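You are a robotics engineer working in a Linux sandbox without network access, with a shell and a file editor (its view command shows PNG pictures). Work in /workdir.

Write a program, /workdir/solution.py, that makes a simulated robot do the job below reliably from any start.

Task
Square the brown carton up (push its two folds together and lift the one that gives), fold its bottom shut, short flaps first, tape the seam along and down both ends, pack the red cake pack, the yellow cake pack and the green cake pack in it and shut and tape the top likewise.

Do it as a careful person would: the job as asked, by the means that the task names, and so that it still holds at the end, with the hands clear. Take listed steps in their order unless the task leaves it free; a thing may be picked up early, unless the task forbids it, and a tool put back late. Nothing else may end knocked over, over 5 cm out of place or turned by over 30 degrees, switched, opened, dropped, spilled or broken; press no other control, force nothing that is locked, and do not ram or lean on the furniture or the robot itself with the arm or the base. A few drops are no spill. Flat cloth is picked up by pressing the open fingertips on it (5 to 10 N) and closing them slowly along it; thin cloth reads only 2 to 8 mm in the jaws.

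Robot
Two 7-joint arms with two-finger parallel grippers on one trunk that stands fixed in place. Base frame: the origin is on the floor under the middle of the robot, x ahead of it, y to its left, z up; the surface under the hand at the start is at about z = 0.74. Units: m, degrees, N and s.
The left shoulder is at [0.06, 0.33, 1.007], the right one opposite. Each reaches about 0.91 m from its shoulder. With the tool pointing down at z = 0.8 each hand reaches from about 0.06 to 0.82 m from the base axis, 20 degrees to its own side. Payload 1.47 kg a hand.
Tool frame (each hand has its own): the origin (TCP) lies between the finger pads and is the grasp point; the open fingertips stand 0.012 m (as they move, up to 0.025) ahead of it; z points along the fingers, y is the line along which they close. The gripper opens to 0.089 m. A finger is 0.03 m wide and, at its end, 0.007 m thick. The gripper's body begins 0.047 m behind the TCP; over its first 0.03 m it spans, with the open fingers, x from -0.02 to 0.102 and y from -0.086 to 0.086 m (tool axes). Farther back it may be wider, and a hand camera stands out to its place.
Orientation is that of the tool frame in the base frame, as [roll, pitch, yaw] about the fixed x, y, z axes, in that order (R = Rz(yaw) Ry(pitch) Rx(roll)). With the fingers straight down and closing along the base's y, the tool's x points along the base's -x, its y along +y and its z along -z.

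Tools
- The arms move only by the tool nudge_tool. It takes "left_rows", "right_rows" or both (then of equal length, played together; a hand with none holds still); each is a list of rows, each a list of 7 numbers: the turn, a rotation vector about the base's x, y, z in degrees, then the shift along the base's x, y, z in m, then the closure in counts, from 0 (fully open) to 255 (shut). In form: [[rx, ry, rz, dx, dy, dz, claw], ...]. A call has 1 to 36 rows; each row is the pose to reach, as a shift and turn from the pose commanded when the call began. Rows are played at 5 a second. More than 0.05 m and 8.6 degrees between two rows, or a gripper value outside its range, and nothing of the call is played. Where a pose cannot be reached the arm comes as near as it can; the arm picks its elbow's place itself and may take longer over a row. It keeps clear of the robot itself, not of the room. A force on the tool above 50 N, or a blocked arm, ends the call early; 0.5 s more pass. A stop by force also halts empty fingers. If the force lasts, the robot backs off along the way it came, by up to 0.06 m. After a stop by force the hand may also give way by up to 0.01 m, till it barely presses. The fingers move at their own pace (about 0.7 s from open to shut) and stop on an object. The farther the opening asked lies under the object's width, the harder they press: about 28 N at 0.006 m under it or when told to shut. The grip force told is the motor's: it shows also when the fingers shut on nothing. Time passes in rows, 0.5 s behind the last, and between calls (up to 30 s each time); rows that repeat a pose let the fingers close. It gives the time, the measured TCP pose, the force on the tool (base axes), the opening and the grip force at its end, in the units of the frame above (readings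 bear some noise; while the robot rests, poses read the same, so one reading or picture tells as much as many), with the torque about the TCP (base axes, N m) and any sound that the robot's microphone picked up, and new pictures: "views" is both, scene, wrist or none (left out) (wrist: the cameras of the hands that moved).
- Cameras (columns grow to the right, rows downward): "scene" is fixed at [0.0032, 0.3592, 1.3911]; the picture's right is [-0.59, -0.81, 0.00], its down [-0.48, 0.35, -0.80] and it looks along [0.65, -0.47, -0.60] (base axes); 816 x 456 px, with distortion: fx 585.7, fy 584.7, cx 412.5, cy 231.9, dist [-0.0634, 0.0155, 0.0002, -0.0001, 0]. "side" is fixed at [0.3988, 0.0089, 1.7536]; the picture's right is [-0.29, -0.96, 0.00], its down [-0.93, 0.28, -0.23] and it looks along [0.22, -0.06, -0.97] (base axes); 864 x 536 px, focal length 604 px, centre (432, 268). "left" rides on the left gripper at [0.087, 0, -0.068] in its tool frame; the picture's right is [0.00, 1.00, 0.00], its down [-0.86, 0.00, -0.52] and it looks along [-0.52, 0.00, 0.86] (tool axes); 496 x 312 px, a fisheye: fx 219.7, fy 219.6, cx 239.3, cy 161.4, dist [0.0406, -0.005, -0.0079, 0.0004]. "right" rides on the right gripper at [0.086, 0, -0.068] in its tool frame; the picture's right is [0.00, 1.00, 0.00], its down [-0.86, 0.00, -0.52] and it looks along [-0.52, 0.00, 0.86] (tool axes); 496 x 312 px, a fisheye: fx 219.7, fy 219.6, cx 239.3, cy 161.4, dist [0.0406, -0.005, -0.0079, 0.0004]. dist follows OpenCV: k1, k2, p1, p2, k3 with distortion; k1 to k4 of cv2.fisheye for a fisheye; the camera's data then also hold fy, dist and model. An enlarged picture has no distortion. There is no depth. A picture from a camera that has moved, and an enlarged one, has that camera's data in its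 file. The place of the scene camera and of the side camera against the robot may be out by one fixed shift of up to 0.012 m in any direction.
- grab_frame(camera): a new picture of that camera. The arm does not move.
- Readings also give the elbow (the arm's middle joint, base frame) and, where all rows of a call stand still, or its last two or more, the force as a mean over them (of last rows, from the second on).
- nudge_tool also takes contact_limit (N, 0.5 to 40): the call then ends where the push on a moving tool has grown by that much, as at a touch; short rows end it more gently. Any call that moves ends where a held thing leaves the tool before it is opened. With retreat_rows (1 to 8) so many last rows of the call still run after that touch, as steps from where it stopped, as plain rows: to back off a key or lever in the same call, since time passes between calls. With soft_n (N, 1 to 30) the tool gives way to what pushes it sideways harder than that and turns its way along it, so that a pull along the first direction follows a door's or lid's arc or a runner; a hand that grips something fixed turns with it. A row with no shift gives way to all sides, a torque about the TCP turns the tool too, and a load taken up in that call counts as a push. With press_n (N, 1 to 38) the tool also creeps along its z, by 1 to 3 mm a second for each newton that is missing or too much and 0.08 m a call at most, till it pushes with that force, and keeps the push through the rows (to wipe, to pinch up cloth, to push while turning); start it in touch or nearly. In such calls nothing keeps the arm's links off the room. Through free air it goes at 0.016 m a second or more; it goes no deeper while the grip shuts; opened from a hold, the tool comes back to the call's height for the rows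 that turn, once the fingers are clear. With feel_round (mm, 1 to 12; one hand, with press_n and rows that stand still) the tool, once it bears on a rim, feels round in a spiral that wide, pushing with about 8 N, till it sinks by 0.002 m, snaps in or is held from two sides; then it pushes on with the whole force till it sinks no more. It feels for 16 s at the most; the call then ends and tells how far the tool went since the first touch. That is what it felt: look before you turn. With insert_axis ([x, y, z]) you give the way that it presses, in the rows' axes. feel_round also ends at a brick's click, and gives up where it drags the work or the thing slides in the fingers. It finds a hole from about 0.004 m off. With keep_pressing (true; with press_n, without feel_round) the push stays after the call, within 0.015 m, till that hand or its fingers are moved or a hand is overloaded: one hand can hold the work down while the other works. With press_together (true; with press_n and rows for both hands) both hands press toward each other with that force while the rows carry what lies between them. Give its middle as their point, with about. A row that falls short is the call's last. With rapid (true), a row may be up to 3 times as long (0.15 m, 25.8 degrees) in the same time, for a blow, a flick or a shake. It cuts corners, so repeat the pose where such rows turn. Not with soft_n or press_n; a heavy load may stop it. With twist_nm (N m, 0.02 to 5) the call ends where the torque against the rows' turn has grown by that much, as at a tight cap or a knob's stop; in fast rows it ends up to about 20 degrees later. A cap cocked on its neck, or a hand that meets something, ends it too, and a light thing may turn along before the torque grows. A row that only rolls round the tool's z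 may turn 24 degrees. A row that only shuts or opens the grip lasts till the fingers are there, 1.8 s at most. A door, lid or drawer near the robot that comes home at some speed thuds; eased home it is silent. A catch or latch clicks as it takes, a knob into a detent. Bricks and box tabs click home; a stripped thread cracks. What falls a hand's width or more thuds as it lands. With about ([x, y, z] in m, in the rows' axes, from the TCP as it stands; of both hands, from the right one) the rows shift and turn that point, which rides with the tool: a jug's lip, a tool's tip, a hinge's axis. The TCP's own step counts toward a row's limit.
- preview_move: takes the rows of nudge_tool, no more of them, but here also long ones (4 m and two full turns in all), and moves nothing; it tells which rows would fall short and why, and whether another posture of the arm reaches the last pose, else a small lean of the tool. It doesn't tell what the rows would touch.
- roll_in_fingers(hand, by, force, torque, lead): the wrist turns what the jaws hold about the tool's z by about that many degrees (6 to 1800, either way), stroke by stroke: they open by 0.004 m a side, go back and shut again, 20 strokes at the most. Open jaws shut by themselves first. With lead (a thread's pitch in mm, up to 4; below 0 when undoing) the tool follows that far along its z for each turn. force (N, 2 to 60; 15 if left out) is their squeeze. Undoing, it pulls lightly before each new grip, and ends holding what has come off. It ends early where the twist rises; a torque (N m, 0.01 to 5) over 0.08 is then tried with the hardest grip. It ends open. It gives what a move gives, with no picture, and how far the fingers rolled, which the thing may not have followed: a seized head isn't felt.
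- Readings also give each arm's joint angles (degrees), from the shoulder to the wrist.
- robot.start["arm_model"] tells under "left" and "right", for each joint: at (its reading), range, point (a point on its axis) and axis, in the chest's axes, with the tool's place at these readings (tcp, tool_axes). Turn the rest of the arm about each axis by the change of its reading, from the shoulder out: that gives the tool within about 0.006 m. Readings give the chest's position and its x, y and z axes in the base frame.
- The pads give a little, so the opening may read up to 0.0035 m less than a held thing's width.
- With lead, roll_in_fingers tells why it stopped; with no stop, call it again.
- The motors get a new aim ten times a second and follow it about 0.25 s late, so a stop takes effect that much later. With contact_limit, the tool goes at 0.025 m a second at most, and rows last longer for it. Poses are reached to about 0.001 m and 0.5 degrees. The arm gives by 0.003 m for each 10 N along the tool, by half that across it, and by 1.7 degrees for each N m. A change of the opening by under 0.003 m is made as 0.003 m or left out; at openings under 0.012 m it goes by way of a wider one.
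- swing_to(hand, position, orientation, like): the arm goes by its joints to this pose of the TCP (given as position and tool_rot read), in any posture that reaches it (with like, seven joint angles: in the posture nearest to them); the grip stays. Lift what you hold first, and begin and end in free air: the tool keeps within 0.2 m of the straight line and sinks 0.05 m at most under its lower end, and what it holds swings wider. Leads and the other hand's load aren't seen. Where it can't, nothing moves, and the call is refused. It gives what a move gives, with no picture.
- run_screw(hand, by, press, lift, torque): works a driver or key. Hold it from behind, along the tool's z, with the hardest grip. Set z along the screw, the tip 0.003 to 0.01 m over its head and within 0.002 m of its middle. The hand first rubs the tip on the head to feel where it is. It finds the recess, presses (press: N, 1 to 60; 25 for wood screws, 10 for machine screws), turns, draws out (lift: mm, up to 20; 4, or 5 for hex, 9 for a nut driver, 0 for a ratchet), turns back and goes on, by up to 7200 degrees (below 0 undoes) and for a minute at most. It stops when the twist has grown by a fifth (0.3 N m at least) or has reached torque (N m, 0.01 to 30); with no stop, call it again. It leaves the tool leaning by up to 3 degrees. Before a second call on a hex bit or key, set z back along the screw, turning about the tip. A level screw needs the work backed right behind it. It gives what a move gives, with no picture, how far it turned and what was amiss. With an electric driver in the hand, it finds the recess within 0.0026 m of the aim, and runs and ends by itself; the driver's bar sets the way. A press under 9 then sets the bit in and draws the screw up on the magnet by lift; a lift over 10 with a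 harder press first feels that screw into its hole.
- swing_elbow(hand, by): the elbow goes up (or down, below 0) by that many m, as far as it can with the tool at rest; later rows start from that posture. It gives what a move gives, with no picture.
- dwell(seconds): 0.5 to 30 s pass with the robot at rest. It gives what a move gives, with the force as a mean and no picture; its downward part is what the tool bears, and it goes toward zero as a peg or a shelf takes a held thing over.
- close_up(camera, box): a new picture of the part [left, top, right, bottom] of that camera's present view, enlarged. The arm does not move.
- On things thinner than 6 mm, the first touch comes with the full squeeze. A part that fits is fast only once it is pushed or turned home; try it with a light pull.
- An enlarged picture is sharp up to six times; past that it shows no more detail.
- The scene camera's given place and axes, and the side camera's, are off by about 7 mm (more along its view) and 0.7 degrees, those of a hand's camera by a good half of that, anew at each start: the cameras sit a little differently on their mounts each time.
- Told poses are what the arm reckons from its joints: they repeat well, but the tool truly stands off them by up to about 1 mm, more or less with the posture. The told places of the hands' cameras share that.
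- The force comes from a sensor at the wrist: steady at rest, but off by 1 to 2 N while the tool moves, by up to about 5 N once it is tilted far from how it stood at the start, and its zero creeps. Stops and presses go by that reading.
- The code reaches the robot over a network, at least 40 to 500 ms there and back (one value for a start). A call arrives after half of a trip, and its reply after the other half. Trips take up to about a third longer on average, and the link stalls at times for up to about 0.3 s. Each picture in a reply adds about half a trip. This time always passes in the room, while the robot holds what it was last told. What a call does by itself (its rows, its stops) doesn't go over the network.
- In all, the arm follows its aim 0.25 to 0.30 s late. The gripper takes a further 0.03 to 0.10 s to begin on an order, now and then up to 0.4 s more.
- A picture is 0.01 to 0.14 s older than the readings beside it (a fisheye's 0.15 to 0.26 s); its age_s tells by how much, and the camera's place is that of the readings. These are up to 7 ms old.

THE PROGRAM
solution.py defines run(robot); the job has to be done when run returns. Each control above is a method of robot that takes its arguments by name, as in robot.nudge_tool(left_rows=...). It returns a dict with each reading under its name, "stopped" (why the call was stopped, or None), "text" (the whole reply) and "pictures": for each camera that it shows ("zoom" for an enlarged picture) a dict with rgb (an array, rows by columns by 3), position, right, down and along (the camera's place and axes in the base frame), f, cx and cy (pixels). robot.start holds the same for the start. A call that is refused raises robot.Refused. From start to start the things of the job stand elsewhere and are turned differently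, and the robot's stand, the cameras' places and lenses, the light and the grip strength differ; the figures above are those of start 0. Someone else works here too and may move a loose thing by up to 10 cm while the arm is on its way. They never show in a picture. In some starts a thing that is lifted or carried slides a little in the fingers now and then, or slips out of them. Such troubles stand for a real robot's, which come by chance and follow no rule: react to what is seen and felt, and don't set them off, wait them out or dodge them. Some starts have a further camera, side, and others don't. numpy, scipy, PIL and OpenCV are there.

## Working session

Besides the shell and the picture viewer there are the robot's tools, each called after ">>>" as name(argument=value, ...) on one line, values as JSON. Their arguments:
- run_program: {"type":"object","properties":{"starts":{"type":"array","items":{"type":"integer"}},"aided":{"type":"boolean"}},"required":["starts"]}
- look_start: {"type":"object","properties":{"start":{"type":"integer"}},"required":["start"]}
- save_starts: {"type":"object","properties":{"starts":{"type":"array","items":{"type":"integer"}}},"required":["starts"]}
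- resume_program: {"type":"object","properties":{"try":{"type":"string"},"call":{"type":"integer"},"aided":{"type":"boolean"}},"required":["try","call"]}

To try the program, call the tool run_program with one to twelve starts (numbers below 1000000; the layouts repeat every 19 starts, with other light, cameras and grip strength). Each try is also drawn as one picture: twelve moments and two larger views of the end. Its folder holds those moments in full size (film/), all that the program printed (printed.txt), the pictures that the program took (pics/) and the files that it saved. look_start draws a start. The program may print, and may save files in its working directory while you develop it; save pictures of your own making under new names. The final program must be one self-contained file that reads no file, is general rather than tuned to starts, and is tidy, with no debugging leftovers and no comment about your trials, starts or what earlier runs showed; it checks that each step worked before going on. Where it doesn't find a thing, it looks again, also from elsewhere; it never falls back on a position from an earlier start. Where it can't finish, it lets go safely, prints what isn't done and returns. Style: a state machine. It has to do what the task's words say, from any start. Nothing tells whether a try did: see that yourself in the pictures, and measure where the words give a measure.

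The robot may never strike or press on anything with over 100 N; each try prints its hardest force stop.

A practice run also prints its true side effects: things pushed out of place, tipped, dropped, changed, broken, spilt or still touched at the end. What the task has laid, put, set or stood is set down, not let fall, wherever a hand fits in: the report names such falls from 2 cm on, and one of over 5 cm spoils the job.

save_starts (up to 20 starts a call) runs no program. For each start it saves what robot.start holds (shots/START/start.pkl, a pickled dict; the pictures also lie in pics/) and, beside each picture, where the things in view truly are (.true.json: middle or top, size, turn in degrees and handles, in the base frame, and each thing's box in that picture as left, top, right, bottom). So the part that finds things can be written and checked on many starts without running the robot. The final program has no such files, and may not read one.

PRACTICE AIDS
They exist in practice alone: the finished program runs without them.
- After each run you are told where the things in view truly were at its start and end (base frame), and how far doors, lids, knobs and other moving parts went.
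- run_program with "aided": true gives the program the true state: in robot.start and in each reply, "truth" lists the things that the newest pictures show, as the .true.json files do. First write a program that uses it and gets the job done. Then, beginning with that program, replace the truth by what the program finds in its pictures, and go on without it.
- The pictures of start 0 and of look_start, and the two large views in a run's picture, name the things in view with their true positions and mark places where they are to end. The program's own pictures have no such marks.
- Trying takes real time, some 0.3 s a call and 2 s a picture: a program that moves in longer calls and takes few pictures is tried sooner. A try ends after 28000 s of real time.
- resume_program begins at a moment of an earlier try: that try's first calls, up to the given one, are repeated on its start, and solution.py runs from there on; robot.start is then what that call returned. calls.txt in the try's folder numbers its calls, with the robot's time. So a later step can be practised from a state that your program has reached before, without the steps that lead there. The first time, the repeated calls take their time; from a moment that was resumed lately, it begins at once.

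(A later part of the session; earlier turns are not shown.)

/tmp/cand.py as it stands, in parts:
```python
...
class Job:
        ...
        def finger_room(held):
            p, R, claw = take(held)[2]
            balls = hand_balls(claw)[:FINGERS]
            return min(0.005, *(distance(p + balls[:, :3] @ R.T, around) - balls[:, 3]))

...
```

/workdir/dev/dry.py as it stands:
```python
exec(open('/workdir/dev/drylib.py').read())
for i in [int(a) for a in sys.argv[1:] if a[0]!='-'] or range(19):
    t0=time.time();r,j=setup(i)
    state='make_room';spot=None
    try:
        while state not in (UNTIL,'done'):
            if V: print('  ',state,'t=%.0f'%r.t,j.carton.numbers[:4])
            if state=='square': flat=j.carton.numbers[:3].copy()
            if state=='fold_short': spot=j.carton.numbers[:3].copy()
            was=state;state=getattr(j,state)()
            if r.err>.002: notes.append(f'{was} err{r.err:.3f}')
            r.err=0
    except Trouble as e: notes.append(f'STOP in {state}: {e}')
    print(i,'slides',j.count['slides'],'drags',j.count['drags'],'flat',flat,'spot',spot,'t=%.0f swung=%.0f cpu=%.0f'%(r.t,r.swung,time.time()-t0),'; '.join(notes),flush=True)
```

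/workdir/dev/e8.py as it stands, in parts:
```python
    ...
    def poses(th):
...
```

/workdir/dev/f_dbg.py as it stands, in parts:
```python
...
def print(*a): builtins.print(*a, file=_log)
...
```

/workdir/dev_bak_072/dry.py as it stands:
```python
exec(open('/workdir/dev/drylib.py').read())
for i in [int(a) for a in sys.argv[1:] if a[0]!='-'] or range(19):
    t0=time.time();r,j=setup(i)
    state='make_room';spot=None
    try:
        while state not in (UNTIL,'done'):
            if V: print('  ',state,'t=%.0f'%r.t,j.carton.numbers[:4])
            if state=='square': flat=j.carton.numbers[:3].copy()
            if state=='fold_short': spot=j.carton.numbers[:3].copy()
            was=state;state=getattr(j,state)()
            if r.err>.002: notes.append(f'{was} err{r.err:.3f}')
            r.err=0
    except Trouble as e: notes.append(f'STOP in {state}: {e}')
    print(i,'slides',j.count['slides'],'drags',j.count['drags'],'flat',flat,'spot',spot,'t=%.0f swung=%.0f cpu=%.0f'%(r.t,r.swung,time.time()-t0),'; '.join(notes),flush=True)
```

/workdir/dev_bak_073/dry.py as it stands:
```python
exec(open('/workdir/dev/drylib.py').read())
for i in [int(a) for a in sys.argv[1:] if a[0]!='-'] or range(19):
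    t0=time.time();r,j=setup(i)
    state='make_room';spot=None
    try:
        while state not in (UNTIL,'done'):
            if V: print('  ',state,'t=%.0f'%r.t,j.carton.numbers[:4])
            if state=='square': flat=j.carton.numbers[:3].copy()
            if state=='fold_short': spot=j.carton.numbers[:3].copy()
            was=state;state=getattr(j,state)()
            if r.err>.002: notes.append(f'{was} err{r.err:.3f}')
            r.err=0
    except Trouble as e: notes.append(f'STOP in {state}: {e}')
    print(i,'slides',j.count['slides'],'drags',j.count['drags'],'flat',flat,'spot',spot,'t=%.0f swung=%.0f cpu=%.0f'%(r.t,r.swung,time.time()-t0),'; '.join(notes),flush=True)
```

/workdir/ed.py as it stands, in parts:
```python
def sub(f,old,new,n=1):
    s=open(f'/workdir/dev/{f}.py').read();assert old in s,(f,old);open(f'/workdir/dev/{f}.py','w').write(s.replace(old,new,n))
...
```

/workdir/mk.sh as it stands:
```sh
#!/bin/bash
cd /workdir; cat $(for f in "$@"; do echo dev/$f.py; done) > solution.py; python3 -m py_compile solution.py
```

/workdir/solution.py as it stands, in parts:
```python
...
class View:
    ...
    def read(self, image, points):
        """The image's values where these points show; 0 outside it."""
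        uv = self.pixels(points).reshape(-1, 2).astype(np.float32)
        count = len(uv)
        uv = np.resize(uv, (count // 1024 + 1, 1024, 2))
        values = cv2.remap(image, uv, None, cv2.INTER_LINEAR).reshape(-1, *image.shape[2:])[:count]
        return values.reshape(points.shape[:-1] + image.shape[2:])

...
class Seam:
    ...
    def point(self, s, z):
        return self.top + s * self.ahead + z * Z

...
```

```bash
cd /workdir && diff -u solution_064.py /tmp/cand.py | head -c 29000
```

```text
--- solution_064.py	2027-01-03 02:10:08.255939496 +0000
+++ /tmp/cand.py	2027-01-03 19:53:38.841258246 +0000
@@ -450,12 +450,46 @@
     return max(fits, key=Thing.merit)
 
 
+def share(views, kind, points, hiding=()):
+    """How much these points show in that kind of colour, in the views in which they are not hidden."""
+    shown = chances = 0
+    for view in views:
+        colour, free = np.moveaxis(view.read(np.dstack([view.kinds[kind] * view.free, view.free]), points), -1, 0)
+        if len(hiding):
+            sights = points - view.pose()[0]
+            free = np.where(first_hit(view.pose()[0], sights, hiding) < 1, colour, free)
+        shown, chances = shown + colour, chances + free
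+    return shown / np.maximum(chances, 2)
+
+
+def fitted(guesses, views, others):
+    """These guesses at a thing, each adjusted to the views, the best first."""
+    for guess in guesses:
+        adjust([guess], views, others)
+    return sorted(guesses, key=Thing.merit, reverse=True)
+
+
+class Block(Thing):
+    """A box of one kind of colour, in any pose. Its numbers: where its middle is, and a turn about it."""
+    spread, least_seen, least_quality = np.array([0.03] * 3 + [0.3] * 3), 50, 0.55
+
+    def __init__(self, kind, solid, roll=0):
+        self.kind, self.solid = kind, box([0, 0, 0], solid[:, :3] @ turn(X, roll), 2 * solid[:, 4])
+        super().__init__(*solid[:, 3], 0, 0, 0)
+
+    def parts(self):
+        return [(self.kind, self.solid)]
+
+    def pose(self):
+        return Rotation.from_rotvec(self.numbers[3:]).as_matrix(), self.numbers[:3]
+
+
 class Pack(Thing):
-    """A cake pack, lying on a face or on a long side, on the table or on the carton's floor."""
+    """A cake pack, lying on a face or on a long side, on the table or on the carton's floor. A fall may tilt it."""
     swivel = 2  # how far it is apt to pivot in the jaws
 
-    def __init__(self, colour, x, y, yaw, size=PACK):
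-        self.colour, self.name, self.size, self.floor = colour, colour + ' pack', size, 0.0
+    def __init__(self, colour, x, y, yaw, size=PACK, floor=0.0, tilt=EYE):
+        self.colour, self.name, self.size, self.floor, self.tilt = colour, colour + ' pack', size, floor, tilt
         self.outline = np.outer(size[:2], (-0.5, 0.5))
         super().__init__(x, y, yaw)
 
@@ -463,11 +497,55 @@
         return [('pack', box([0, 0, self.size[2] / 2], EYE, self.size))]
 
     def pose(self):
-        return turn(Z, self.numbers[2]), np.array([*self.numbers[:2], TABLE + self.floor])
+        return turn(Z, self.numbers[2]) @ self.tilt, np.array([*self.numbers[:2], TABLE + self.floor])
+
+    def top(self):
+        return self.middle() + self.size[2] / 2 * self.pose()[0][:, 2]
+
+    def lay(self, x, y, yaw):
+        self.become(Pack(self.colour, x, y, yaw, self.size))
 
     def shapes(self):
         return [Pack(self.colour, *self.numbers, self.size[[0, 2, 1]])]
 
+    def aspects(self, solid):
+        """This pack in the place of a box, with each long face in turn for its top and either end ahead."""
+        for spin, roll in itertools.product((0, 180), range(0, 360, 90)):
+            turned = turn(Z, spin) @ turn(X, roll)
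+            axes, size = solid[:, :3] @ turned, 2 * np.abs(solid[:, 4] @ turned)
+            (x, y, z), yaw = solid[:, 3] - size[2] / 2 * axes[:, 2], bearing(axes[:, 0])
+            yield Pack(self.colour, x, y, yaw, size, z - TABLE, turn(Z, -yaw) @ axes)
+
+    def fallen(self, views, others):
+        """The pack as these views show it best after a fall, if they do."""
+        fits = fitted([Block(self.colour, solid) for solid in self.guesses(views, others)], views, others)
+        fits += fitted([Block(kind, fit.boxes()[0], roll) for fit in (self, *fits[:2])
+                        for kind in (self.colour, 'pack') for roll in (0, 45, 90, 135)], views, others)
+        likely = [fit for fit in fits if fit.found() and corners(fit.boxes())[:, 2].min() > TABLE - 0.01]
+        if likely:
+            return max(self.aspects(max(likely, key=Thing.merit).boxes()[0]), key=lambda pack: pack.tilt[2, 2])
+
+    def guesses(self, views, others, count=6, cell=0.007):
+        """Boxes of the pack's size near to here, turned in any way, that lie wholly where the views show its colour."""
+        cells, chance = np.zeros((90, 90, 30)), np.random.default_rng(0)
+        least = np.array([*self.numbers[:2] - 45 * cell, TABLE - cell])
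+        index = np.argwhere(cells[1:-1, 1:-1, 1:-1] == 0) + 1
+        index = index[share(views, self.colour, least + cell * index) > 0.2]
+        if not len(index):
+            return []
+        cells[tuple(index.T)] = share(views, self.colour, least + cell * index, others)
+        middles = least + cell * chance.choice(np.argwhere(cells > 0.8 * cells.max()), 60000)
+        turns = Rotation.from_quat(chance.normal(size=(len(middles), 4))).as_matrix()
+        spots = np.array(list(itertools.product((-0.45, 0, 0.45), (-0.36, 0.36), (-0.36, 0.36)))) * self.size
+        index = np.rint((middles[:, None] + spots @ turns.transpose(0, 2, 1) - least) / cell).astype(int)
+        scores, found = cells[tuple(np.clip(index, 0, np.array(cells.shape) - 1).T)].mean(0), []
+        for _ in range(count):
+            k = scores.argmax()
+            found.append(box(middles[k], turns[k], self.size))
+            alike = np.abs(turns[:, :, 0] @ turns[k, :, 0]) > cos(20)
+            scores[alike & (np.linalg.norm(middles - middles[k], axis=1) < 0.02)] = -1
+        return found
+
     def balls(self):
         return np.array([(s, 0, self.size[2] / 2, 0.034) for s in (-0.042, 0, 0.042)])
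 
@@ -506,6 +584,9 @@
         axes = turn(Z, yaw) @ turn(Y, pitch) @ turn(X, roll)
         return axes, [x, y, TABLE + rise] + self.ROLL[2] * (Z - axes[:, 2])
 
+    def lay(self, x, y, yaw):
+        self.become(Gun(x, y, yaw))
+
     def balls(self):
         return np.array([*((*(self.ROLL + 0.028 * heading(a)), 0.031) for a in range(0, 360, 60)),
                          (0.14, -0.049, 0.042, 0.016), (0.14, -0.049, 0.016, 0.016), (0.105, -0.03, 0.029, 0.028),
@@ -544,25 +625,17 @@
 
     def fallen(self, views, others):
         """The gun as these views show it best after a fall, if they do."""
-        def fitted(guesses):
-            for guess in guesses:
-                adjust([guess], views, others)
-            return sorted(guesses, key=Thing.merit, reverse=True)
-
-        fits = fitted(self.guesses(views))
-        fits += fitted([fit.rolled(roll) for fit in fits[:3] for roll in (0, 90, 180, 270)])
+        fits = fitted(self.guesses(views), views, others)
+        fits += fitted([fit.rolled(roll) for fit in fits[:3] for roll in (0, 90, 180, 270)], views, others)
         likely = [fit for fit in fits if fit.quality > 0.42 and fit.seen > 60 and fit.settle()]
         return max(likely, key=Thing.merit, default=None)
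 
     def guesses(self, views, count=8):
         """Poses of any kind near to here that have the handle where all views show blue, and the roll in its place."""
-        def share(kind, points):
-            sums = sum(v.read(np.dstack([v.kinds[kind] * v.free, v.free]), points) for v in views)
-            return sums[..., 0] / np.maximum(sums[..., 1], 2)
-
+        shown = functools.partial(share, views)
         grid = np.mgrid[-0.45:0.45:0.008, -0.45:0.45:0.008, 0.012:0.3:0.008].reshape(3, -1).T
         grid += [*self.numbers[:2], TABLE]
-        blue, chance = grid[share('blue', grid) > 0.6], np.random.default_rng(0)
+        blue, chance = grid[shown('blue', grid) > 0.6], np.random.default_rng(0)
         if not len(blue):
             return []
         ends = chance.choice(blue, (2, 40000))
@@ -576,9 +649,9 @@
             return tail[:, None] + (np.array(points) - self.HANDLE + 0.052 * X) @ turns.transpose(0, 2, 1)
 
         ring = at([self.ROLL + 0.043 * heading(a) for a in range(-20, 201, 44)])
-        scores = (2 * share('blue', at([self.HANDLE + s * X for s in np.linspace(-0.055, 0.045, 6)])).mean(1)
-                  - 0.5 * share('blue', at([self.HANDLE - 0.072 * X]))[:, 0] + share('tape', ring).mean(1)
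-                  + 0.3 * share('pack', at([self.ROLLER]))[:, 0])
+        scores = (2 * shown('blue', at([self.HANDLE + s * X for s in np.linspace(-0.055, 0.045, 6)])).mean(1)
+                  - 0.5 * shown('blue', at([self.HANDLE - 0.072 * X]))[:, 0] + shown('tape', ring).mean(1)
+                  + 0.3 * shown('pack', at([self.ROLLER]))[:, 0])
         scores -= 30 * shortfall(ring[..., 2].min(1), TABLE - 0.005)
         middles, found = at([self.ROLL * Z])[:, 0], []
         for _ in range(count):
@@ -599,7 +672,7 @@
     def __init__(self, thing, hand, point, pitch, side=1, roll=0, hangs=False):
         self.thing, self.hand, self.point, self.pitch, self.side = thing, hand, np.array(point), pitch, side
         self.rolled, self.hangs, self.tool = turn(X, roll), hangs, None
-        self.width = self.squeezed = 2 * abs(self.rolled[:, 1] @ thing.parts()[0][1][:, 4])
+        self.width = self.squeezed = 2 * thing.parts()[0][1][1, 4]
         super().__init__(0, 0, 0, 0)
         self.marks = thing.marks
 
@@ -650,10 +723,12 @@
         return fit if fit.found() else self
 
     def raised(self, axes, origin, dip):
-        """The pose of a gun that the jaws have raised from this one, about its nose, till it dips by that angle."""
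+        """The pose of a gun that the jaws have raised from this one till it dips by that angle. It rolls on its roll
+        while its nose is in the air, and then turns about its nose."""
         jaws = axes @ self.rolled[:, 1]
-        spin = turn(jaws * np.sign(jaws @ np.cross(Z, axes[:, 0])), dip + np.degrees(np.arcsin(axes[2, 0])))
-        return spin @ axes, origin + (axes - spin @ axes) @ Gun.NOSE
+        turned = turn(jaws * np.sign(jaws @ np.cross(Z, axes[:, 0])), dip + np.degrees(np.arcsin(axes[2, 0]))) @ axes
+        before, after = (max(0, R[2] @ (Gun.NOSE - Gun.ROLL)) for R in (axes, turned))
+        return turned, origin + (axes - turned) @ Gun.NOSE + (after - before) * Z
 
     def arc(self, axes, origin, dips, claw):
         """Poses of the hand that raise or lower the gun about its nose. The hand does not turn: the gun pivots."""
@@ -1075,7 +1150,7 @@
                 reply = self.call('swing_to', hand=hand, position=p.tolist(), like=q.tolist(),
                                   orientation=Rotation.from_matrix(R).as_euler('xyz', degrees=True).tolist())
             except self.robot.Refused:
-                require(stride > 12, f'the {hand} arm cannot swing there')
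+                require(stride > 12, f'the {hand} arm cannot swing there', NoWay)
                 self.swing(hand, q, stride / 2)
                 continue
             self.aim[hand] = self.pose(hand) if reply['stopped'] else Pose(p, R, self.aim[hand].claw)
@@ -1095,7 +1170,7 @@
     def toll(self, hand, a, b, avoid, steps=16, wary=False):
         """For each pair of postures: the length of the swing between them, and a heavy charge for nearing things.
 
-        If wary, also a charge for having the load high up or near to the table's edge."""
+        If wary, also a charge for having the load high up, near to the table's edge, or far out."""
         arm, load = self.arms[hand], self.load[hand]
         a, b = np.broadcast_arrays(a, b)
         q, length = np.linspace(a, b, steps).reshape(-1, 7), np.abs(a - b).max(-1).ravel()
@@ -1108,7 +1183,8 @@
             charge += 2 * shortfall(0.5, arm.forward(q)[1][:, 2, 2]).reshape(steps, -1).max(0)
         if wary:
             centre = balls[:, -LINKS - len(load):-LINKS, :3].mean(1)
-            risk = 30 * (centre[:, 2] - TABLE) ** 2 + 20 * shortfall(inside(centre, self.table), 0.16)
+            risk = (30 * (centre[:, 2] - TABLE) ** 2 + 20 * shortfall(inside(centre, self.table), 0.16)
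+                    + 20 * shortfall(0.68, np.hypot(*(centre - arm.shoulder).T[:2])))
             charge += risk.reshape(steps, -1).mean(0) * (length + 10) / 150
         return (charge + length / 300 + 0.15 * (length > 0.5)).reshape(a.shape[:-1])
 
@@ -1222,9 +1298,9 @@
     return tips_on(hinge + aside * carton.level_axes()[0] + radius * up + normal * BOARD / 2, normal, R, claw)
 
 
-def footprints(places, length, width):
+def footprints(places, length, width, counts=(7, 5)):
     """Points all over a rectangle (from and to, along its own x and y), for each place x, y, yaw of it."""
-    u, v = (a.ravel() for a in np.meshgrid(np.linspace(*length, 7), np.linspace(*width, 5)))
+    u, v = (a.ravel() for a in np.meshgrid(np.linspace(*length, counts[0]), np.linspace(*width, counts[1])))
     x, y, yaw = np.asarray(places, float).T[..., None]
     return np.stack([x + u * cos(yaw) - v * sin(yaw), y + u * sin(yaw) + v * cos(yaw), TABLE + 0.01 + 0 * (x + u)], -1)
 
@@ -1266,7 +1342,7 @@
 
 class Job:
     """The state machine. Each state does one step, checks it, and names the next state."""
-    TRIES, VISITS = 4, 25
+    TRIES, VISITS = 6, 30
     DIP = 62  # how steeply the gun hangs from its handle's end
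     SLAB = box([0.5, 0, TABLE / 2], EYE, [1.6, 2.4, TABLE])
     NOWHERE = (-3, 0, -90)
@@ -1339,96 +1415,185 @@
             self.put_back()
         return 'find_gun' if self.slipped is self.gun else 'find_pack' if self.slipped else 'take_stock'
 
+    def seek(self, thing, first, tilts, views=()):
+        """Look from several sides how a thing lies after a fall. Tell whether it lies elsewhere than was thought."""
+        views, enough = list(views), len(views) + 3
+        rounds = (first, 0.6, 0.42), (OTHER[first], 0.6, 0.45), (first, 0.45, 0.5)
+        sides = (50, 80), (110, 130), (165, 195), (-70, -100), (0, 25)
+        for (hand, farthest, away), bearings in itertools.product(rounds, sides):
+            inward = unit((self.hands.arms[hand].shoulder - thing.middle()) * [1, 1, 0])
+            target = thing.middle() + inward * shortfall(farthest, self.reach(hand, thing.middle()))
+            with contextlib.suppress(NoWay):
+                self.watch(away, tilts, **{hand: (target, bearings)})
+                views += self.views(hand)
+                if len(views) >= enough and (sighting := thing.fallen(views, self.others(thing))):
+                    elsewhere = sighting.apart_from(thing)
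+                    thing.become(sighting)
+                    self.notice(views, thing)
+                    return elsewhere
+        raise Trouble(f'the {thing.name} is not to be seen')
+
     def find_pack(self):
-        self.look(self.carton, tilts=(0, 8))
-        self.look(self.slipped, any_shape=True)
-        self.note_pack(self.slipped)
-        self.slipped = None
-        return 'take_stock'
+        """A fallen pack may stay if it lies flat: on the table, or in the carton if it cannot be had out again."""
+        pack = self.slipped
+        self.seek(pack, self.hand_at(pack), (-8, 0, 8), self.look(self.carton, tilts=(0, 8)))
+        if abs(pack.tilt[2, 0]) < sin(6) and pack.middle()[2] < TABLE + 0.042:
+            pack.lay(*pack.middle()[:2], pack.numbers[2])
+            self.note_pack(pack)
+            if pack.colour not in self.packed or self.count['fetches'] >= 2:
+                self.slipped, self.count['fetches'] = None, 0
+                return 'take_stock'
+            del self.packed[pack.colour]
+        return 'fetch_pack'
+
+    def pack_grasps(self, pack):
+        """Ways to take a fallen pack by any two of its long faces, those with most room for the fingers first."""
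+        rise = corners(self.carton.bulk())[:, 2].max() + 0.04 - corners(pack.boxes())[:, 2].min()
+        around, ways = [self.SLAB, *self.others(pack)], []
+
+        def take(held):
+            grip = held.hand_for(*held.thing.pose(), claw_for(held.width + 0.017))
+            return [shifted(grip, z * Z - back * grip.R[:, 2])
+                    for back, z in ((0.04, 0.12), (0.04, 0), (0, 0), (0, rise))]
+
+        def finger_room(held):
+            p, R, claw = take(held)[2]
+            balls = hand_balls(claw)[:FINGERS]
+            return min(0.005, *(distance(p + balls[:, :3] @ R.T, around) - balls[:, 3]))
+
+        for hand, aspect in itertools.product(HANDS, pack.aspects(pack.boxes()[0])):
+            grips = (Held(aspect, hand, [s - 0.013 * sin(pitch), 0, aspect.size[2] - 0.015 + 0.013 * cos(pitch)], pitch)
+                     for pitch, s in itertools.product((-30, -15, 0, 18, 35, 50, 60), (0, -0.025, 0.025, -0.05, 0.05)))
+            if options := [(held,) for held in grips if take(held)[0].R[2, 2] < -0.55 and finger_room(held) > -0.007]:
+                ways += self.hands.plans(hand, options, take, self.room(pack))
+        return sorted(ways, key=lambda way: 10 * abs(way.option[0].point[0]) - 200 * finger_room(*way.option) - way.score)
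+
+    def fetch_pack(self):
+        """Lay a fallen pack on a free place. One that is wedged in the carton is first drawn toward its middle."""
+        hands, pack = self.hands, self.slipped
+        self.count['fetches'] += 1
+
+        def lay(*place):
+            return [held.hand_for(*Pack(pack.colour, *place).pose(), 0, z) for z in (0.045, 0)]
+
+        for way in self.pack_grasps(pack)[:30]:
+            held, = way.option
+            if downs := hands.plans(held.hand, self.free_places(pack, held.hand), lay, self.room(pack)):
+                pack.become(held.thing)
+                held.thing, self.home = pack, Pack(pack.colour, *downs[0].option).pose()
+                self.pick_up(held, way, claw_for(held.width - 0.004))
+                self.put_back()
+                return 'find_pack'
+        require(self.place_in_carton(pack) is not None, f'no hand has a clear way to the fallen {pack.name}', NoWay)
+        inward = 0.03 * unit((self.carton.middle() - pack.middle()) * [1, 1, 0])
+        self.drag('right', pack, pack.top(), pack.numbers + inward, 3.5, 200)
+        return 'find_pack'
+
+    def free_places(self, pack, hand):
+        """For each of several yaws, a free place for a pack in a hand's reach, near to where it was taken from."""
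+        grid = np.array(list(itertools.product(np.arange(0.3, 0.75, 0.02), np.arange(-0.55, 0.55, 0.02))))
+        for yaw in range(0, 360, 30):
+            body = footprints(np.insert(grid, 2, yaw, axis=1), *pack.outline)
+            cost = (np.linalg.norm(grid - self.home[1][:2], axis=1)
+                    + 10 * shortfall(0.56, self.reach(hand, body.mean(1)))
+                    + 20 * shortfall(inside(body, self.table).min(1), 0.03)
+                    + 20 * shortfall(distance(body, self.others(pack)).min(1), 0.06))
+            yield (*grid[cost.argmin()], yaw)
 
     def find_gun(self):
-        """Look from several sides how the gun lies after a fall, and whether it is back in its place."""
-        gun, views = self.gun, []
-        inward = unit((self.hands.arms['right'].shoulder - gun.middle()) * [1, 1, 0])
-        sides = ((50, 80), (110, 130), (165, 195), (-70, -100), (0, 25))
-        for (farthest, away), bearings in itertools.product(((0.6, 0.42), (0.45, 0.5)), sides):
-            target = gun.middle() + inward * shortfall(farthest, self.reach('right', gun.middle()))
-            with contextlib.suppress(NoWay):
-                self.watch(away, (0, 15, 30), right=(target, bearings))
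-                views += self.views('right')
-                if len(views) >= 3 and (sighting := gun.fallen(views, self.others(gun))):
-                    break
-        else:
-            raise Trouble('the tape gun is not to be seen')
-        gun.become(sighting)
-        self.notice(views, gun)
+        """See how the gun lies after a fall, and whether it is back in its place."""
+        gun = self.gun
+        self.count['misses'] = 0 if self.seek(gun, 'right', (0, 15, 30)) else self.count['misses'] + 1
         (axes, origin), (home_axes, home) = gun.pose(), self.home
-        if np.linalg.norm(origin - home) > 0.022 or Rotation.from_matrix(axes.T @ home_axes).magnitude() > 0.25:
-            on_rim = abs(axes[2, 2]) < 0.35 and (origin + axes @ Gun.ROLL)[2] < TABLE + 0.07
-            return 'topple_gun' if on_rim and self.count['topples'] < 3 else 'fetch_gun'
-        gun.become(Gun(*gun.numbers[:3]))
-        self.slipped = None
-        return 'take_stock'
+        if np.linalg.norm(origin - home) < 0.022 and Rotation.from_matrix(axes.T @ home_axes).magnitude() < 0.25:
+            gun.lay(*gun.numbers[:3])
+            self.slipped, self.count['misses'] = None, 0
+            return 'take_stock'
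+        if self.count['misses'] % 3 == 2:
+            return 'slide_gun'
+        return 'topple_gun' if abs(axes[2, 2]) < abs(axes[2, 1]) else 'fetch_gun'
 
     def topple_gun(self):
-        """Tip over a gun that stands on its roll with a rising stroke: onto its side plate, if there is room there."""
+        """Take a gun that stands on edge by its roll, and tip it over: onto its side plate, if there is room there."""
         hands, gun, (axes, origin) = self.hands, self.gun, self.gun.pose()
-        hub, out = origin + axes @ Gun.ROLL, -unit(axes[:, 2] * [1, 1, 0])
-        landing = hub + 0.1 * out - 0.02 * Z
-        if min(inside(landing, self.table), distance(landing, self.others(gun))) < 0.035:
-            out = -out
-
-        def push(facing, tilt):
-            R = frame(lean(heading(facing), tilt), heading(facing))
-            stroke = (-0.065, 0.1), (-0.065, 0), (-0.045, 0.005), (0.005, 0.043), (0.035, 0.05), (0.035, 0.1)
-            return [Pose(hub + s * out + z * Z - R[:, 2] * fingertip(255), R, 255) for s, z in stroke]
-
-        self.count['topples'] += 1
-        way = hands.plan('right', itertools.product(range(0, 360, 30), (0, -15, 15, -30, 30)), push, self.room(gun),
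-                         [gun.bulk()] * 6)
-        self.approach(right=way)
-        hands.move(0.05, touch=8, right=way.poses[1:])
+        hub = origin + axes @ Gun.ROLL
+
+        def make(face, pitch, side):
+            out = face * axes[:, 2]
+            line = unit(np.cross(Z, out))
+            upright = turn(out, pitch) @ frame(np.cross(line, out), side * line)
+            tipped = turn(line, 45 + np.degrees(np.arcsin(out[2]))) @ upright
+            return [Pose(hub - back * R[:, 2] + rise * Z, R, 0) for R, back, rise in (
+                (upright, 0.14, 0), (upright, 0.09, 0), (upright, 0.035, 0), (upright, 0.035, 0.01),
+                (tipped, 0.035, 0.006), (tipped, 0.12, 0.02))]
+
+        def merit(hand, way):
+            landing = hub + 0.08 * way.option[0] * axes[:, 2] - 0.02 * Z
+            return (way.score - 0.4 * way.option[0] - 100 * shortfall(inside(landing, self.table), 0.05)
+                    - 40 * shortfall(distance(landing, self.others(gun)), 0.03) + (hand == self.hand_at(gun)))
+
+        options = list(itertools.product((-1, 1), (0, -15, 15, -30, 30, -45, 45), (-1, 1)))
+        ways = [(hand, way) for hand in HANDS
+                for way in hands.plans(hand, options, make, self.room(gun), [gun.boxes()] * 3 + [()] * 3)]
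+        if not ways:
+            return 'slide_gun'
+        hand, way = max(ways, key=lambda choice: merit(*choice))
+        self.seize(hand, gun, way, 255)
+        require(hands.squeezes(hand), 'the roll is not between the jaws')
+        hands.move(0.02, touch=20, **{hand: [pose._replace(claw=255) for pose in way.poses[3:5]]})
+        hands.grip(hand, 0)
+        hands.shift(hand, 0.015 * Z - 0.085 * hands.aim[hand].R[:, 2], 0.05)
         return 'find_gun'
 
     def fetch_gun(self):
-        """Bring the fallen gun back to its place: level if it can be had so, else hanging from its handle's end.
-
-        If it cannot be had either way, it is first slid round."""
+        """Bring the fallen gun back to its place: level if it can be had so, else hanging from its handle's end."""
         hands, gun, (axes, origin) = self.hands, self.gun, self.gun.pose()
         if axes[2, 2] > cos(30) and self.gun_grasps():
             self.pick_up(self.firm_grip(), self.gun_grasps()[0], 255)
             self.put_back()
             return 'find_gun'
-        roll = 90 * np.rint(bearing([axes[2, 2], -axes[2, 1]]) / 90)
         slope = -np.degrees(np.arcsin(axes[2, 0]))
         dips = np.linspace(slope, max(slope, self.DIP), 5)
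 
         def grip(pitch, side):
-            return Held(gun, 'right', Gun.HANDLE - 0.038 * X, pitch + slope, side, roll, True)
+            return Held(gun, 'right', Gun.HANDLE - 0.038 * X, pitch + slope, side, 180 * (axes[2, 2] < 0), True)
 
         def take(*how):
             arc = grip(*how).arc(axes, origin, dips, 50)
             return [shifted(arc[0], 0.1 * Z), shifted(arc[0], 0.05 * Z), *arc, shifted(arc[-1], 0.08 * Z)]
 
+        def lay(*how):
+            return self.way_down(grip(*how).pivoted(dips[-1] - slope), self.DIP)
+
         options = list(itertools.product((-25, -10, 5, 15, 30, 40), (-1, 1)))
-        takes = hands.plans('right', options, take, self.room(gun), seeds=40)
-        lays = hands.plans('right', options, lambda *how: self.way_down(grip(*how).pivoted(dips[-1] - slope), self.DIP),
-                           self.room(gun), seeds=40)
+        takes, lays = (hands.plans('right', options, make, self.room(gun), seeds=40) for make in (take, lay))
         pairs = [(one, other) for one in takes for other in lays if one.option == other.option]
         if not pairs:
-            hub = (origin + axes @ Gun.ROLL) * [1, 1, 0] + (TABLE + 0.056) * Z
-            home = footprints([(*self.home[1][:2], bearing(self.home[0][:, 0]))], *gun.outline)
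-            slid = self.slide(gun, lambda body: np.linalg.norm(body - home, axis=-1).mean(1), hub,
-                              (-70, -35, 0, 35, 70), 9, 130)
-            require(slid, 'the tape gun can neither be taken nor slid', NoWay)
-            return 'find_gun'
+            return 'slide_gun'
         way = max(pairs, key=lambda pair: pair[0].score + pair[1].score)[0]
-        self.pick_up(grip(*way.option), way, 255)
-        self.held = self.held.pivoted(dips[-1] - slope)
+        held = grip(*way.option)
+        self.pick_up(held, way, claw_for(held.width - 0.002))
+        hands.grip('right', 255)
+        self.held = held.pivoted(dips[-1] - slope)
         self.feel()
         self.put_back()
         return 'find_gun'
 
+    def slide_gun(self):
+        """Slide a fallen gun that cannot be taken to where its handle is free and in reach, and toward its place."""
+        gun, (axes, origin) = self.gun, self.gun.pose()
+        home = footprints([(*self.home[1][:2], bearing(self.home[0][:, 0]))], *gun.outline)
+        top = origin + axes @ Gun.ROLL + Z / max(abs(axes[2, 2]) / 0.027, np.hypot(*axes[:2, 2]) / 0.053)
+
+        def amiss(body):
+            handle = body[:, 14]
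+            return (shortfall(0.6, self.reach('right', handle)) + 0.25 * np.linalg.norm(body - home, axis=-1).mean(1)
+                    + 2 * shortfall(distance(handle, self.others(gun, *self.packs)), 0.12))
+
+        require(self.slide(gun, amiss, top, (-70, -35, 0, 35, 70), 20, 110),
+                'the tape gun can neither be taken nor slid', NoWay)
+        return 'find_gun'
+
     def take_stock(self):
         """See what shape the carton is in, and go on from there."""
         self.look(self.carton, any_shape=True)
@@ -1454,7 +1619,7 @@
 
     def give_up(self):
         """Let go safely."""
-        for step in (self.withdraw, self.put_back, self.withdraw):
+        for step in (self.withdraw, self.put_back, self.set_down, self.withdraw):
             try:
                 if self.held or step == self.withdraw:
                     step()
@@ -1556,7 +1721,9 @@
         raise Trouble(f'the {thing.name} is not to be seen')
 
     def confirm(self, thing, *hands):
-        """Make sure that a thing is still where it was when the hands set out."""
+        """Make sure that a thing is still where it was when the hands set out. One view cannot tell of a fallen gun."""
+        if thing is self.slipped:
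+            return
         views = self.views(*hands)
         sighting = self.doubt(views, thing, self.sight(views, thing), 0.1)
         if sighting.found() and sighting.apart_from(thing):
@@ -1589,18 +1756,23 @@
 
     def unload(self, axes, origin):
         """Note that the held thing has left the hand in this pose."""
-        self.held.thing.numbers = np.array([*origin[:2], bearing(axes[:, 0]), *0 * self.held.thing.numbers[3:]])
+        self.held.thing.lay(*origin[:2], bearing(axes[:, 0]))
         self.hands.load[self.held.hand], self.held = (), None
 
-    def pick_up(self, held, way, claw):
-        """Go down round a thing along the first three poses of a way, close the jaws, and lift it along the rest."""
-        hands, hand, thing = self.hands, held.hand, held.thing
+    def seize(self, hand, thing, way, claw):
+        """Go down round a thing along the first three poses of a way, and close the jaws."""
+        hands = s
```

```bash
cd /workdir && diff -u solution_064.py /tmp/cand.py | tail -c +28900 | head -c 14000; cat ed.py
```

```text
Go down round a thing along the first three poses of a way, and close the jaws."""
+        hands = self.hands
         self.approach(**{hand: way})
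         self.confirm(thing, hand)
-        hands.move(0.08, **{hand: way.poses[1:2]})
-        require(not hands.move(0.03, touch=6, **{hand: way.poses[2:3]}),
+        touched = hands.move(0.03, touch=6, **{hand: way.poses[1:3]})
+        require(not touched or np.linalg.norm(hands.aim[hand].p - way.poses[2].p) < 0.005,
                 f'the fingers do not go down round the {thing.name}')
         hands.grip(hand, claw)
+
+    def pick_up(self, held, way, claw):
+        """Seize a thing, and lift it along the rest of the way."""
+        hands, hand, thing = self.hands, held.hand, held.thing
+        self.seize(hand, thing, way, claw)
         require(abs(hands.width(hand) - held.width) < 0.005, f'the {thing.name} is not between the jaws')
         self.held, hands.load[hand] = held, held.balls()
         if thing is not self.slipped:
@@ -1619,12 +1791,8 @@
         hands.load[held.hand] = held.balls()
 
     def way_down(self, held, dip):
-        """For the hanging gun: onto its nose, and drawn out till it lies in its place or leans so as to tip there."""
-        axes, origin = self.home
-        tilted = axes @ turn(X, -50 * abs(held.rolled[2, 1]))
-        axes, origin = tilted, origin + (axes - tilted) @ Gun.ROLL
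-        origin = origin + (TABLE - corners(placed([b for _, b in held.parts()], axes, origin))[:, 2].min()) * Z
-        arc = held.arc(axes, origin, np.linspace(dip, 1, 7), 255)
+        """For the hanging gun: onto its nose, and drawn out till it lies in its place."""
+        arc = held.arc(*self.home, np.linspace(dip, 1, 7), 255)
         return [shifted(arc[0], 0.07 * Z), *arc]
 
     def put_back(self):
@@ -1635,10 +1803,13 @@
         def level():
             return [held.hand_for(axes, origin, claw, z) for z in (0.045, 0.015, 0)]
 
-        for _ in range(3):
+        def plans(more):
+            make = (lambda: self.way_down(held, self.DIP + more)) if held.hangs else level
             with hands.laden(hand, ()):
-                ways = hands.plans(hand, [()], (lambda: self.way_down(held, self.DIP)) if held.hangs else level,
-                                   self.room(), seeds=80)
+                return hands.plans(hand, [()], make, self.room(), seeds=80)
+
+        for _ in range(3):
+            ways = plans(0) or plans(-12) or plans(12)
             self.approach(**{hand: hands.handiest(hand, ways, hands.joints(hand), self.room())})
             pivot = held.numbers[2]
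             self.feel()
@@ -1646,8 +1817,10 @@
                 break
         if held.hangs:
             nose = held.pose()[0][:, 0] @ (axes @ [[1, 0], [0, 0], [0, -1]])
-            down = [pose._replace(R=hands.aim[hand].R) for pose in self.way_down(held, bearing(nose))]
-            hands.move(0.05, touch=15, **{hand: down})
+            for pose in self.way_down(held, bearing(nose)):
+                jammed = hands.move(0.05, touch=15, **{hand: [pose._replace(R=hands.aim[hand].R)]})
+                if jammed and hands.aim[hand].p[2] > TABLE + 0.09:
+                    hands.shift(hand, -0.035 * axes[:, 0], 0.04)
             require(hands.aim[hand].p[2] < TABLE + 0.09, 'the tape gun does not lie down')
         else:
             hands.move(0.06, **{hand: level()[1:2]})
@@ -1656,6 +1829,14 @@
         hands.grip(hand, claw_for(held.width + (0.05 if held.hangs else 0.025)))
         hands.shift(hand, 0.1 * Z)
 
+    def set_down(self):
+        """Lower the held thing onto whatever is under it, and let go."""
+        hands, hand = self.hands, self.held.hand
+        hands.shift(hand, (TABLE + 0.03 - hands.aim[hand].p[2]) * Z, 0.03, touch=4)
+        self.held.tool = hands.pose(hand)
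+        self.unload(*self.held.pose())
+        hands.grip(hand, 0)
+
     # ------------------------------------------------------------------------------------------ making room
 
     def reach(self, hand, points):
@@ -1717,8 +1898,9 @@
         cost = (np.hypot(*shifts.T[:2]) + 6 * amiss(bodies[-1])
                 + 20 * shortfall(inside(bodies[-1], self.table).min(1), 0.02))
         for weight, others in ((8, self.others(thing)), (100, self.others(thing, *self.packs))):
-            gaps = distance(bodies, others).min(2)
-            cost += weight * shortfall(gaps.min(0), np.minimum(gaps[0], 0.008)) + 2 * shortfall(gaps[-1], 0.03)
+            gaps = distance(bodies, others)
+            cost += weight * shortfall(gaps.min(0), np.minimum(gaps[0], 0.008)).max(1)
+            cost += 2 * shortfall(gaps[-1].min(1), 0.03)
         best = sorted(cost.reshape(-1, len(turns)).argmin(0) * len(turns) + np.arange(len(turns)), key=cost.__getitem__)
         for shift, hand in itertools.product(shifts[best], (self.hand_at(thing), OTHER[self.hand_at(thing)])):
             with contextlib.suppress(NoWay):
@@ -1728,7 +1910,7 @@
         return False
 
     def slide_pack(self, pack, amiss):
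-        if slid := self.slide(pack, amiss, pack.middle() + Z * pack.size[2] / 2):
+        if slid := self.slide(pack, amiss, pack.top()):
             self.count['slides'] += 1
             self.look(pack, [self.hand_at(pack)])
         return slid
@@ -1751,19 +1933,19 @@
         now = carton.numbers[:3]
         grid = itertools.product(np.arange(0.38, 0.68, 0.015), np.arange(-0.26, 0.05, 0.015), range(-110, -64, 5))
         places = np.array([now, *grid])
-        sheet = footprints(places, (-0.105, 0.265), (-0.127, 0.127))
-        folds = footprints(places, (-0.15, 0.32), (-0.04, 0.04))
-        halfway = footprints((places + now) / 2, (-0.105, 0.265), (-0.127, 0.127))
-        others = self.others(carton)
+        sheet, halfway = (footprints(at, (-0.105, 0.265), (-0.127, 0.127), (13, 11))
+                          for at in (places, (places + now) / 2))
+        left, right = (footprints(places, beside, (-0.04, 0.04)) for beside in ((-0.15, -0.105), (0.265, 0.31)))
+        fingers, others = np.hstack([left, right]), self.others(carton)
         cost = (0.3 * np.linalg.norm(places[:, :2] - spot[:2], axis=1) + 0.001 * np.abs(places[:, 2] + 85)
-                + 5 * shortfall(inside(folds, self.table).min(1), 0.01)
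+                + 5 * shortfall(inside(fingers, self.table).min(1), 0.01)
                 + 3 * shortfall(inside(sheet, self.table).min(1), -0.03)
-                + 3 * shortfall(0.58, self.reach('left', folds[:, 14]))
-                + 3 * shortfall(0.58, self.reach('right', folds[:, 20]))
+                + 3 * shortfall(0.6, self.reach('left', left.mean(1)))
+                + 3 * shortfall(0.58, self.reach('right', right.mean(1)))
                 + 3 * shortfall(distance(sheet, others).min(1), 0.015)
-                + 3 * shortfall(distance(folds, others).min(1), 0.015)
+                + 5 * shortfall(distance(fingers + 0.015 * Z, others).min(1), 0.015)
                 + 2 * shortfall(distance(halfway, others).min(1), 0.004))
-        if cost[0] < cost.min() + 0.04 or self.count['drags'] >= 3:
+        if cost[0] < cost.min() + 0.04 or self.count['drags'] >= 2 + self.hands.effort:
             return 'square'
         self.count['drags'] += 1
         self.drag('right', carton, carton.middle() * [1, 1, 0] + (TABLE + 0.012) * Z, places[cost.argmin()], 6, 0)
@@ -2216,12 +2398,15 @@
     def contents(self):
         return [pack for pack in self.packs if pack.colour in self.packed]
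 
-    def note_pack(self, pack):
-        """Note whether a pack lies in the carton, and where."""
+    def place_in_carton(self, pack):
+        """How far to the right of the carton's middle a pack lies, if it lies in the carton."""
         along, across = (axis @ (pack.middle() - self.carton.middle()) for axis in self.carton.level_axes())
+        return along if abs(along) < LENGTH / 2 and abs(across) < WIDTH / 2 else None
+
+    def note_pack(self, pack):
         self.packed.pop(pack.colour, None)
-        if abs(along) < LENGTH / 2 and abs(across) < WIDTH / 2:
-            self.packed[pack.colour] = along
+        if (place := self.place_in_carton(pack)) is not None:
+            self.packed[pack.colour] = place
         pack.floor = 2 * BOARD * (pack.colour in self.packed)
 
     def in_the_way(self):
def sub(f,old,new,n=1):
    s=open(f'/workdir/dev/{f}.py').read();assert old in s,(f,old);open(f'/workdir/dev/{f}.py','w').write(s.replace(old,new,n))
def between(f,a,b,new):
    s=open(f'/workdir/dev/{f}.py').read();i=s.index(a);k=s.index(b,i) if b else len(s);open(f'/workdir/dev/{f}.py','w').write(s[:i]+new+s[k:])
def rs(f,old,new):
    """whitespace-insensitive replace"""
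    import re
    p=f'/workdir/dev/{f}.py'; s=open(p).read()
    m=list(re.finditer(r'\s+'.join(map(re.escape,old.split())),s)); assert len(m)==1,(f,old,len(m))
    open(p,'w').write(s[:m[0].start()]+new+s[m[0].end():])
```

```bash
cd /workdir && python3 - <<'E'
from ed import *
sub('f_job',"""        return sorted(ways, key=lambda way: 10 * abs(way.option[0].point[0]) - 200 * finger_room(*way.option) - way.score)
""","""        return sorted(ways, reverse=True,
                      key=lambda way: way.score + 200 * finger_room(*way.option) - 10 * abs(way.option[0].point[0]))
""")
E
./mk.sh f_head f_eyes f_arm f_hands f_job && awk 'length>120' solution.py | wc -l && python3 - <<'E'
import ast,re,collections
src=open('/workdir/solution.py').read()
t=ast.parse(src)
names=collections.Counter(re.findall(r'[A-Za-z_]\w*',src))
for n in ast.walk(t):
    if isinstance(n,(ast.FunctionDef,ast.ClassDef)) and names[n.name]<2: print('unused def',n.name)
    if isinstance(n,ast.Name) and isinstance(n.ctx,ast.Store) and names[n.id]<2: print('unused name',n.id,n.lineno)
    if isinstance(n,(ast.Import,ast.ImportFrom)):
        for a in n.names:
            if names[(a.asname or a.name).split('.')[-1]]<2: print('unused import',a.name)
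# unused locals
for f in ast.walk(t):
    if isinstance(f,ast.FunctionDef):
        st={n.id for n in ast.walk(f) if isinstance(n,ast.Name) and isinstance(n.ctx,ast.Store)}
        ld={n.id for n in ast.walk(f) if isinstance(n,ast.Name) and isinstance(n.ctx,ast.Load)}
        for x in st-ld-{'_'}: print('unused local',f.name,x)
E
cp solution.py solution_074.py; md5sum solution.py; (time OMP_NUM_THREADS=1 python3 dev/dry.py 2 13) 2>&1 | tail -12; md5sum solution.py
```

```text
0
unused local push_pack above
a593f6b5756b20a2fce942b258390140  solution.py
2 slides 0 drags 1 flat [  0.5   -0.09 -85.  ] spot [  0.47  -0.15 -72.  ] t=873 swung=7223 cpu=89 r:carry.make c0.2; r:pack.way_to NONE; r:pack.way_to NONE
13 slides 3 drags 1 flat [  0.53  -0.12 -85.  ] spot [  0.53  -0.13 -72.  ] t=936 swung=7616 cpu=94 r:pack.way_to NONE; l:pack.way_to NONE; r:pack.way_to NONE

real	3m4.969s
user	2m58.145s
sys	0m5.483s
a593f6b5756b20a2fce942b258390140  solution.py
```

```bash
cd /workdir && grep -n "def push_pack" -A48 dev/f_job.py
```

```text
1149:    def push_pack(self):
1150-        """One hand pushes a pack to its end of the carton with shut fingers, while the other backs that wall."""
1151-        hands, carton, (pack, end) = self.hands, self.carton, self.in_the_way()[0]
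1152-        self.count['pushes', len(self.packed)] += 1
1153-        (along, across), here, room = carton.level_axes(), self.packed[pack.colour], self.room(carton)
1154-        out, (pusher, backer) = end * along, HANDS[::int(end)]
1155-        askew = abs(wrap(pack.numbers[2] - carton.numbers[2] + 90, 180))
1156-        behind = min([pack.size[1] / 2 + 0.021 + 0.0003 * askew,
1157-                      *(abs(s - here) / 2 for s in self.packed.values() if s != here)])
1158-        stroke = LENGTH / 2 - pack.size[1] - 0.002 + behind - end * here
1159-
1160-        def push(side, pitch):
1161-            R = frame(lean(-side * across, pitch), side * across)
1162-            tips = pack.middle() + 0.004 * Z - behind * out - R[:, 2] * fingertip(255)
1163-            return [Pose(tips + s * out + z * Z, R, 255) for s, z in ((0, 0.19), (0, 0.035), (0, 0), (stroke, 0))]
1164-
1165-        def back(raised, side, aside):
1166-            R = frame(-out * cos(raised) - Z * sin(raised), side * Z)
1167-            wall = carton.middle() + (LENGTH / 2 + BOARD) * out + aside * across
1168-            return [edge_at(wall + gap * out + z * Z, R, side, 85) for gap, z in ((0.045, 0.03), (0.002, 0))]
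1169-
1170-        ways = {pusher: hands.plans(pusher, itertools.product((-1, 1), (5, 11, 17, 24)), push, room,
1171-                                    [carton.boxes()] * 4),
1172-                backer: hands.plans(backer, itertools.product((25, 35, 45, 55), (-1, 1), (0, -0.02, 0.02)), back, room,
1173-                                    [carton.boxes()] * 2)}
1174-        ways = hands.pair(ways['left'], ways['right'])
1175-        self.approach(**ways)
1176-        self.confirm(carton, *HANDS)
1177-        hands.move(0.08, **{h: ways[h].poses[1:2] for h in HANDS})
1178-        above, _, beside, pushed = ways[pusher].poses
1179-        require(not hands.move(0.03, touch=5, **{pusher: [beside]}),
1180-                f'the fingers do not go down beside the {pack.name}')
1181-        hands.move(0.03, touch=5, **{pusher: [pushed]})
1182-        hands.move(0.08, **{pusher: [shifted(hands.aim[pusher], z * Z - 0.025 * out) for z in (0, 0.19)],
1183-                            backer: ways[backer].poses[:1]})
1184-        self.packed[pack.colour] = end * (LENGTH - pack.size[1]) / 2
1185-        return 'check_packs'
1186-
1187-    def pack(self):
1188-        """Put the next pack into the carton, crosswise and near its middle. If no hand can take it, slide it first."""
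1189-        hands, carton = self.hands, self.carton
1190-        pack = next(pack for pack in self.packs if pack.colour not in self.packed)
1191-        self.look(pack, [self.hand_at(pack)], (60, 90, 120, 150))
1192-        places = list(self.packed.values())
1193-        s = np.mean(places) if len(places) == 2 else -0.018 if sum(places) > 0 else 0.018
1194-        floor = carton.middle() + s * carton.level_axes()[0] - (SHORT_HINGE - BOARD / 2) * Z
1195-        wide, opened, closed = (claw_for(pack.size[1] + gap) for gap in (0.024, 0.01, -0.004))
1196-
1197-        def grasp(hand, pitch, offset):
```

```bash
cd /workdir && python3 - <<'E'
from ed import *
sub('f_job',"above, _, beside, pushed = ways[pusher].poses\n","beside, pushed = ways[pusher].poses[2:]\n")
E
./mk.sh f_head f_eyes f_arm f_hands f_job && cp solution.py solution_074.py && md5sum solution.py
```

```text
25719656260963c281d101ef53305191  solution.py
```

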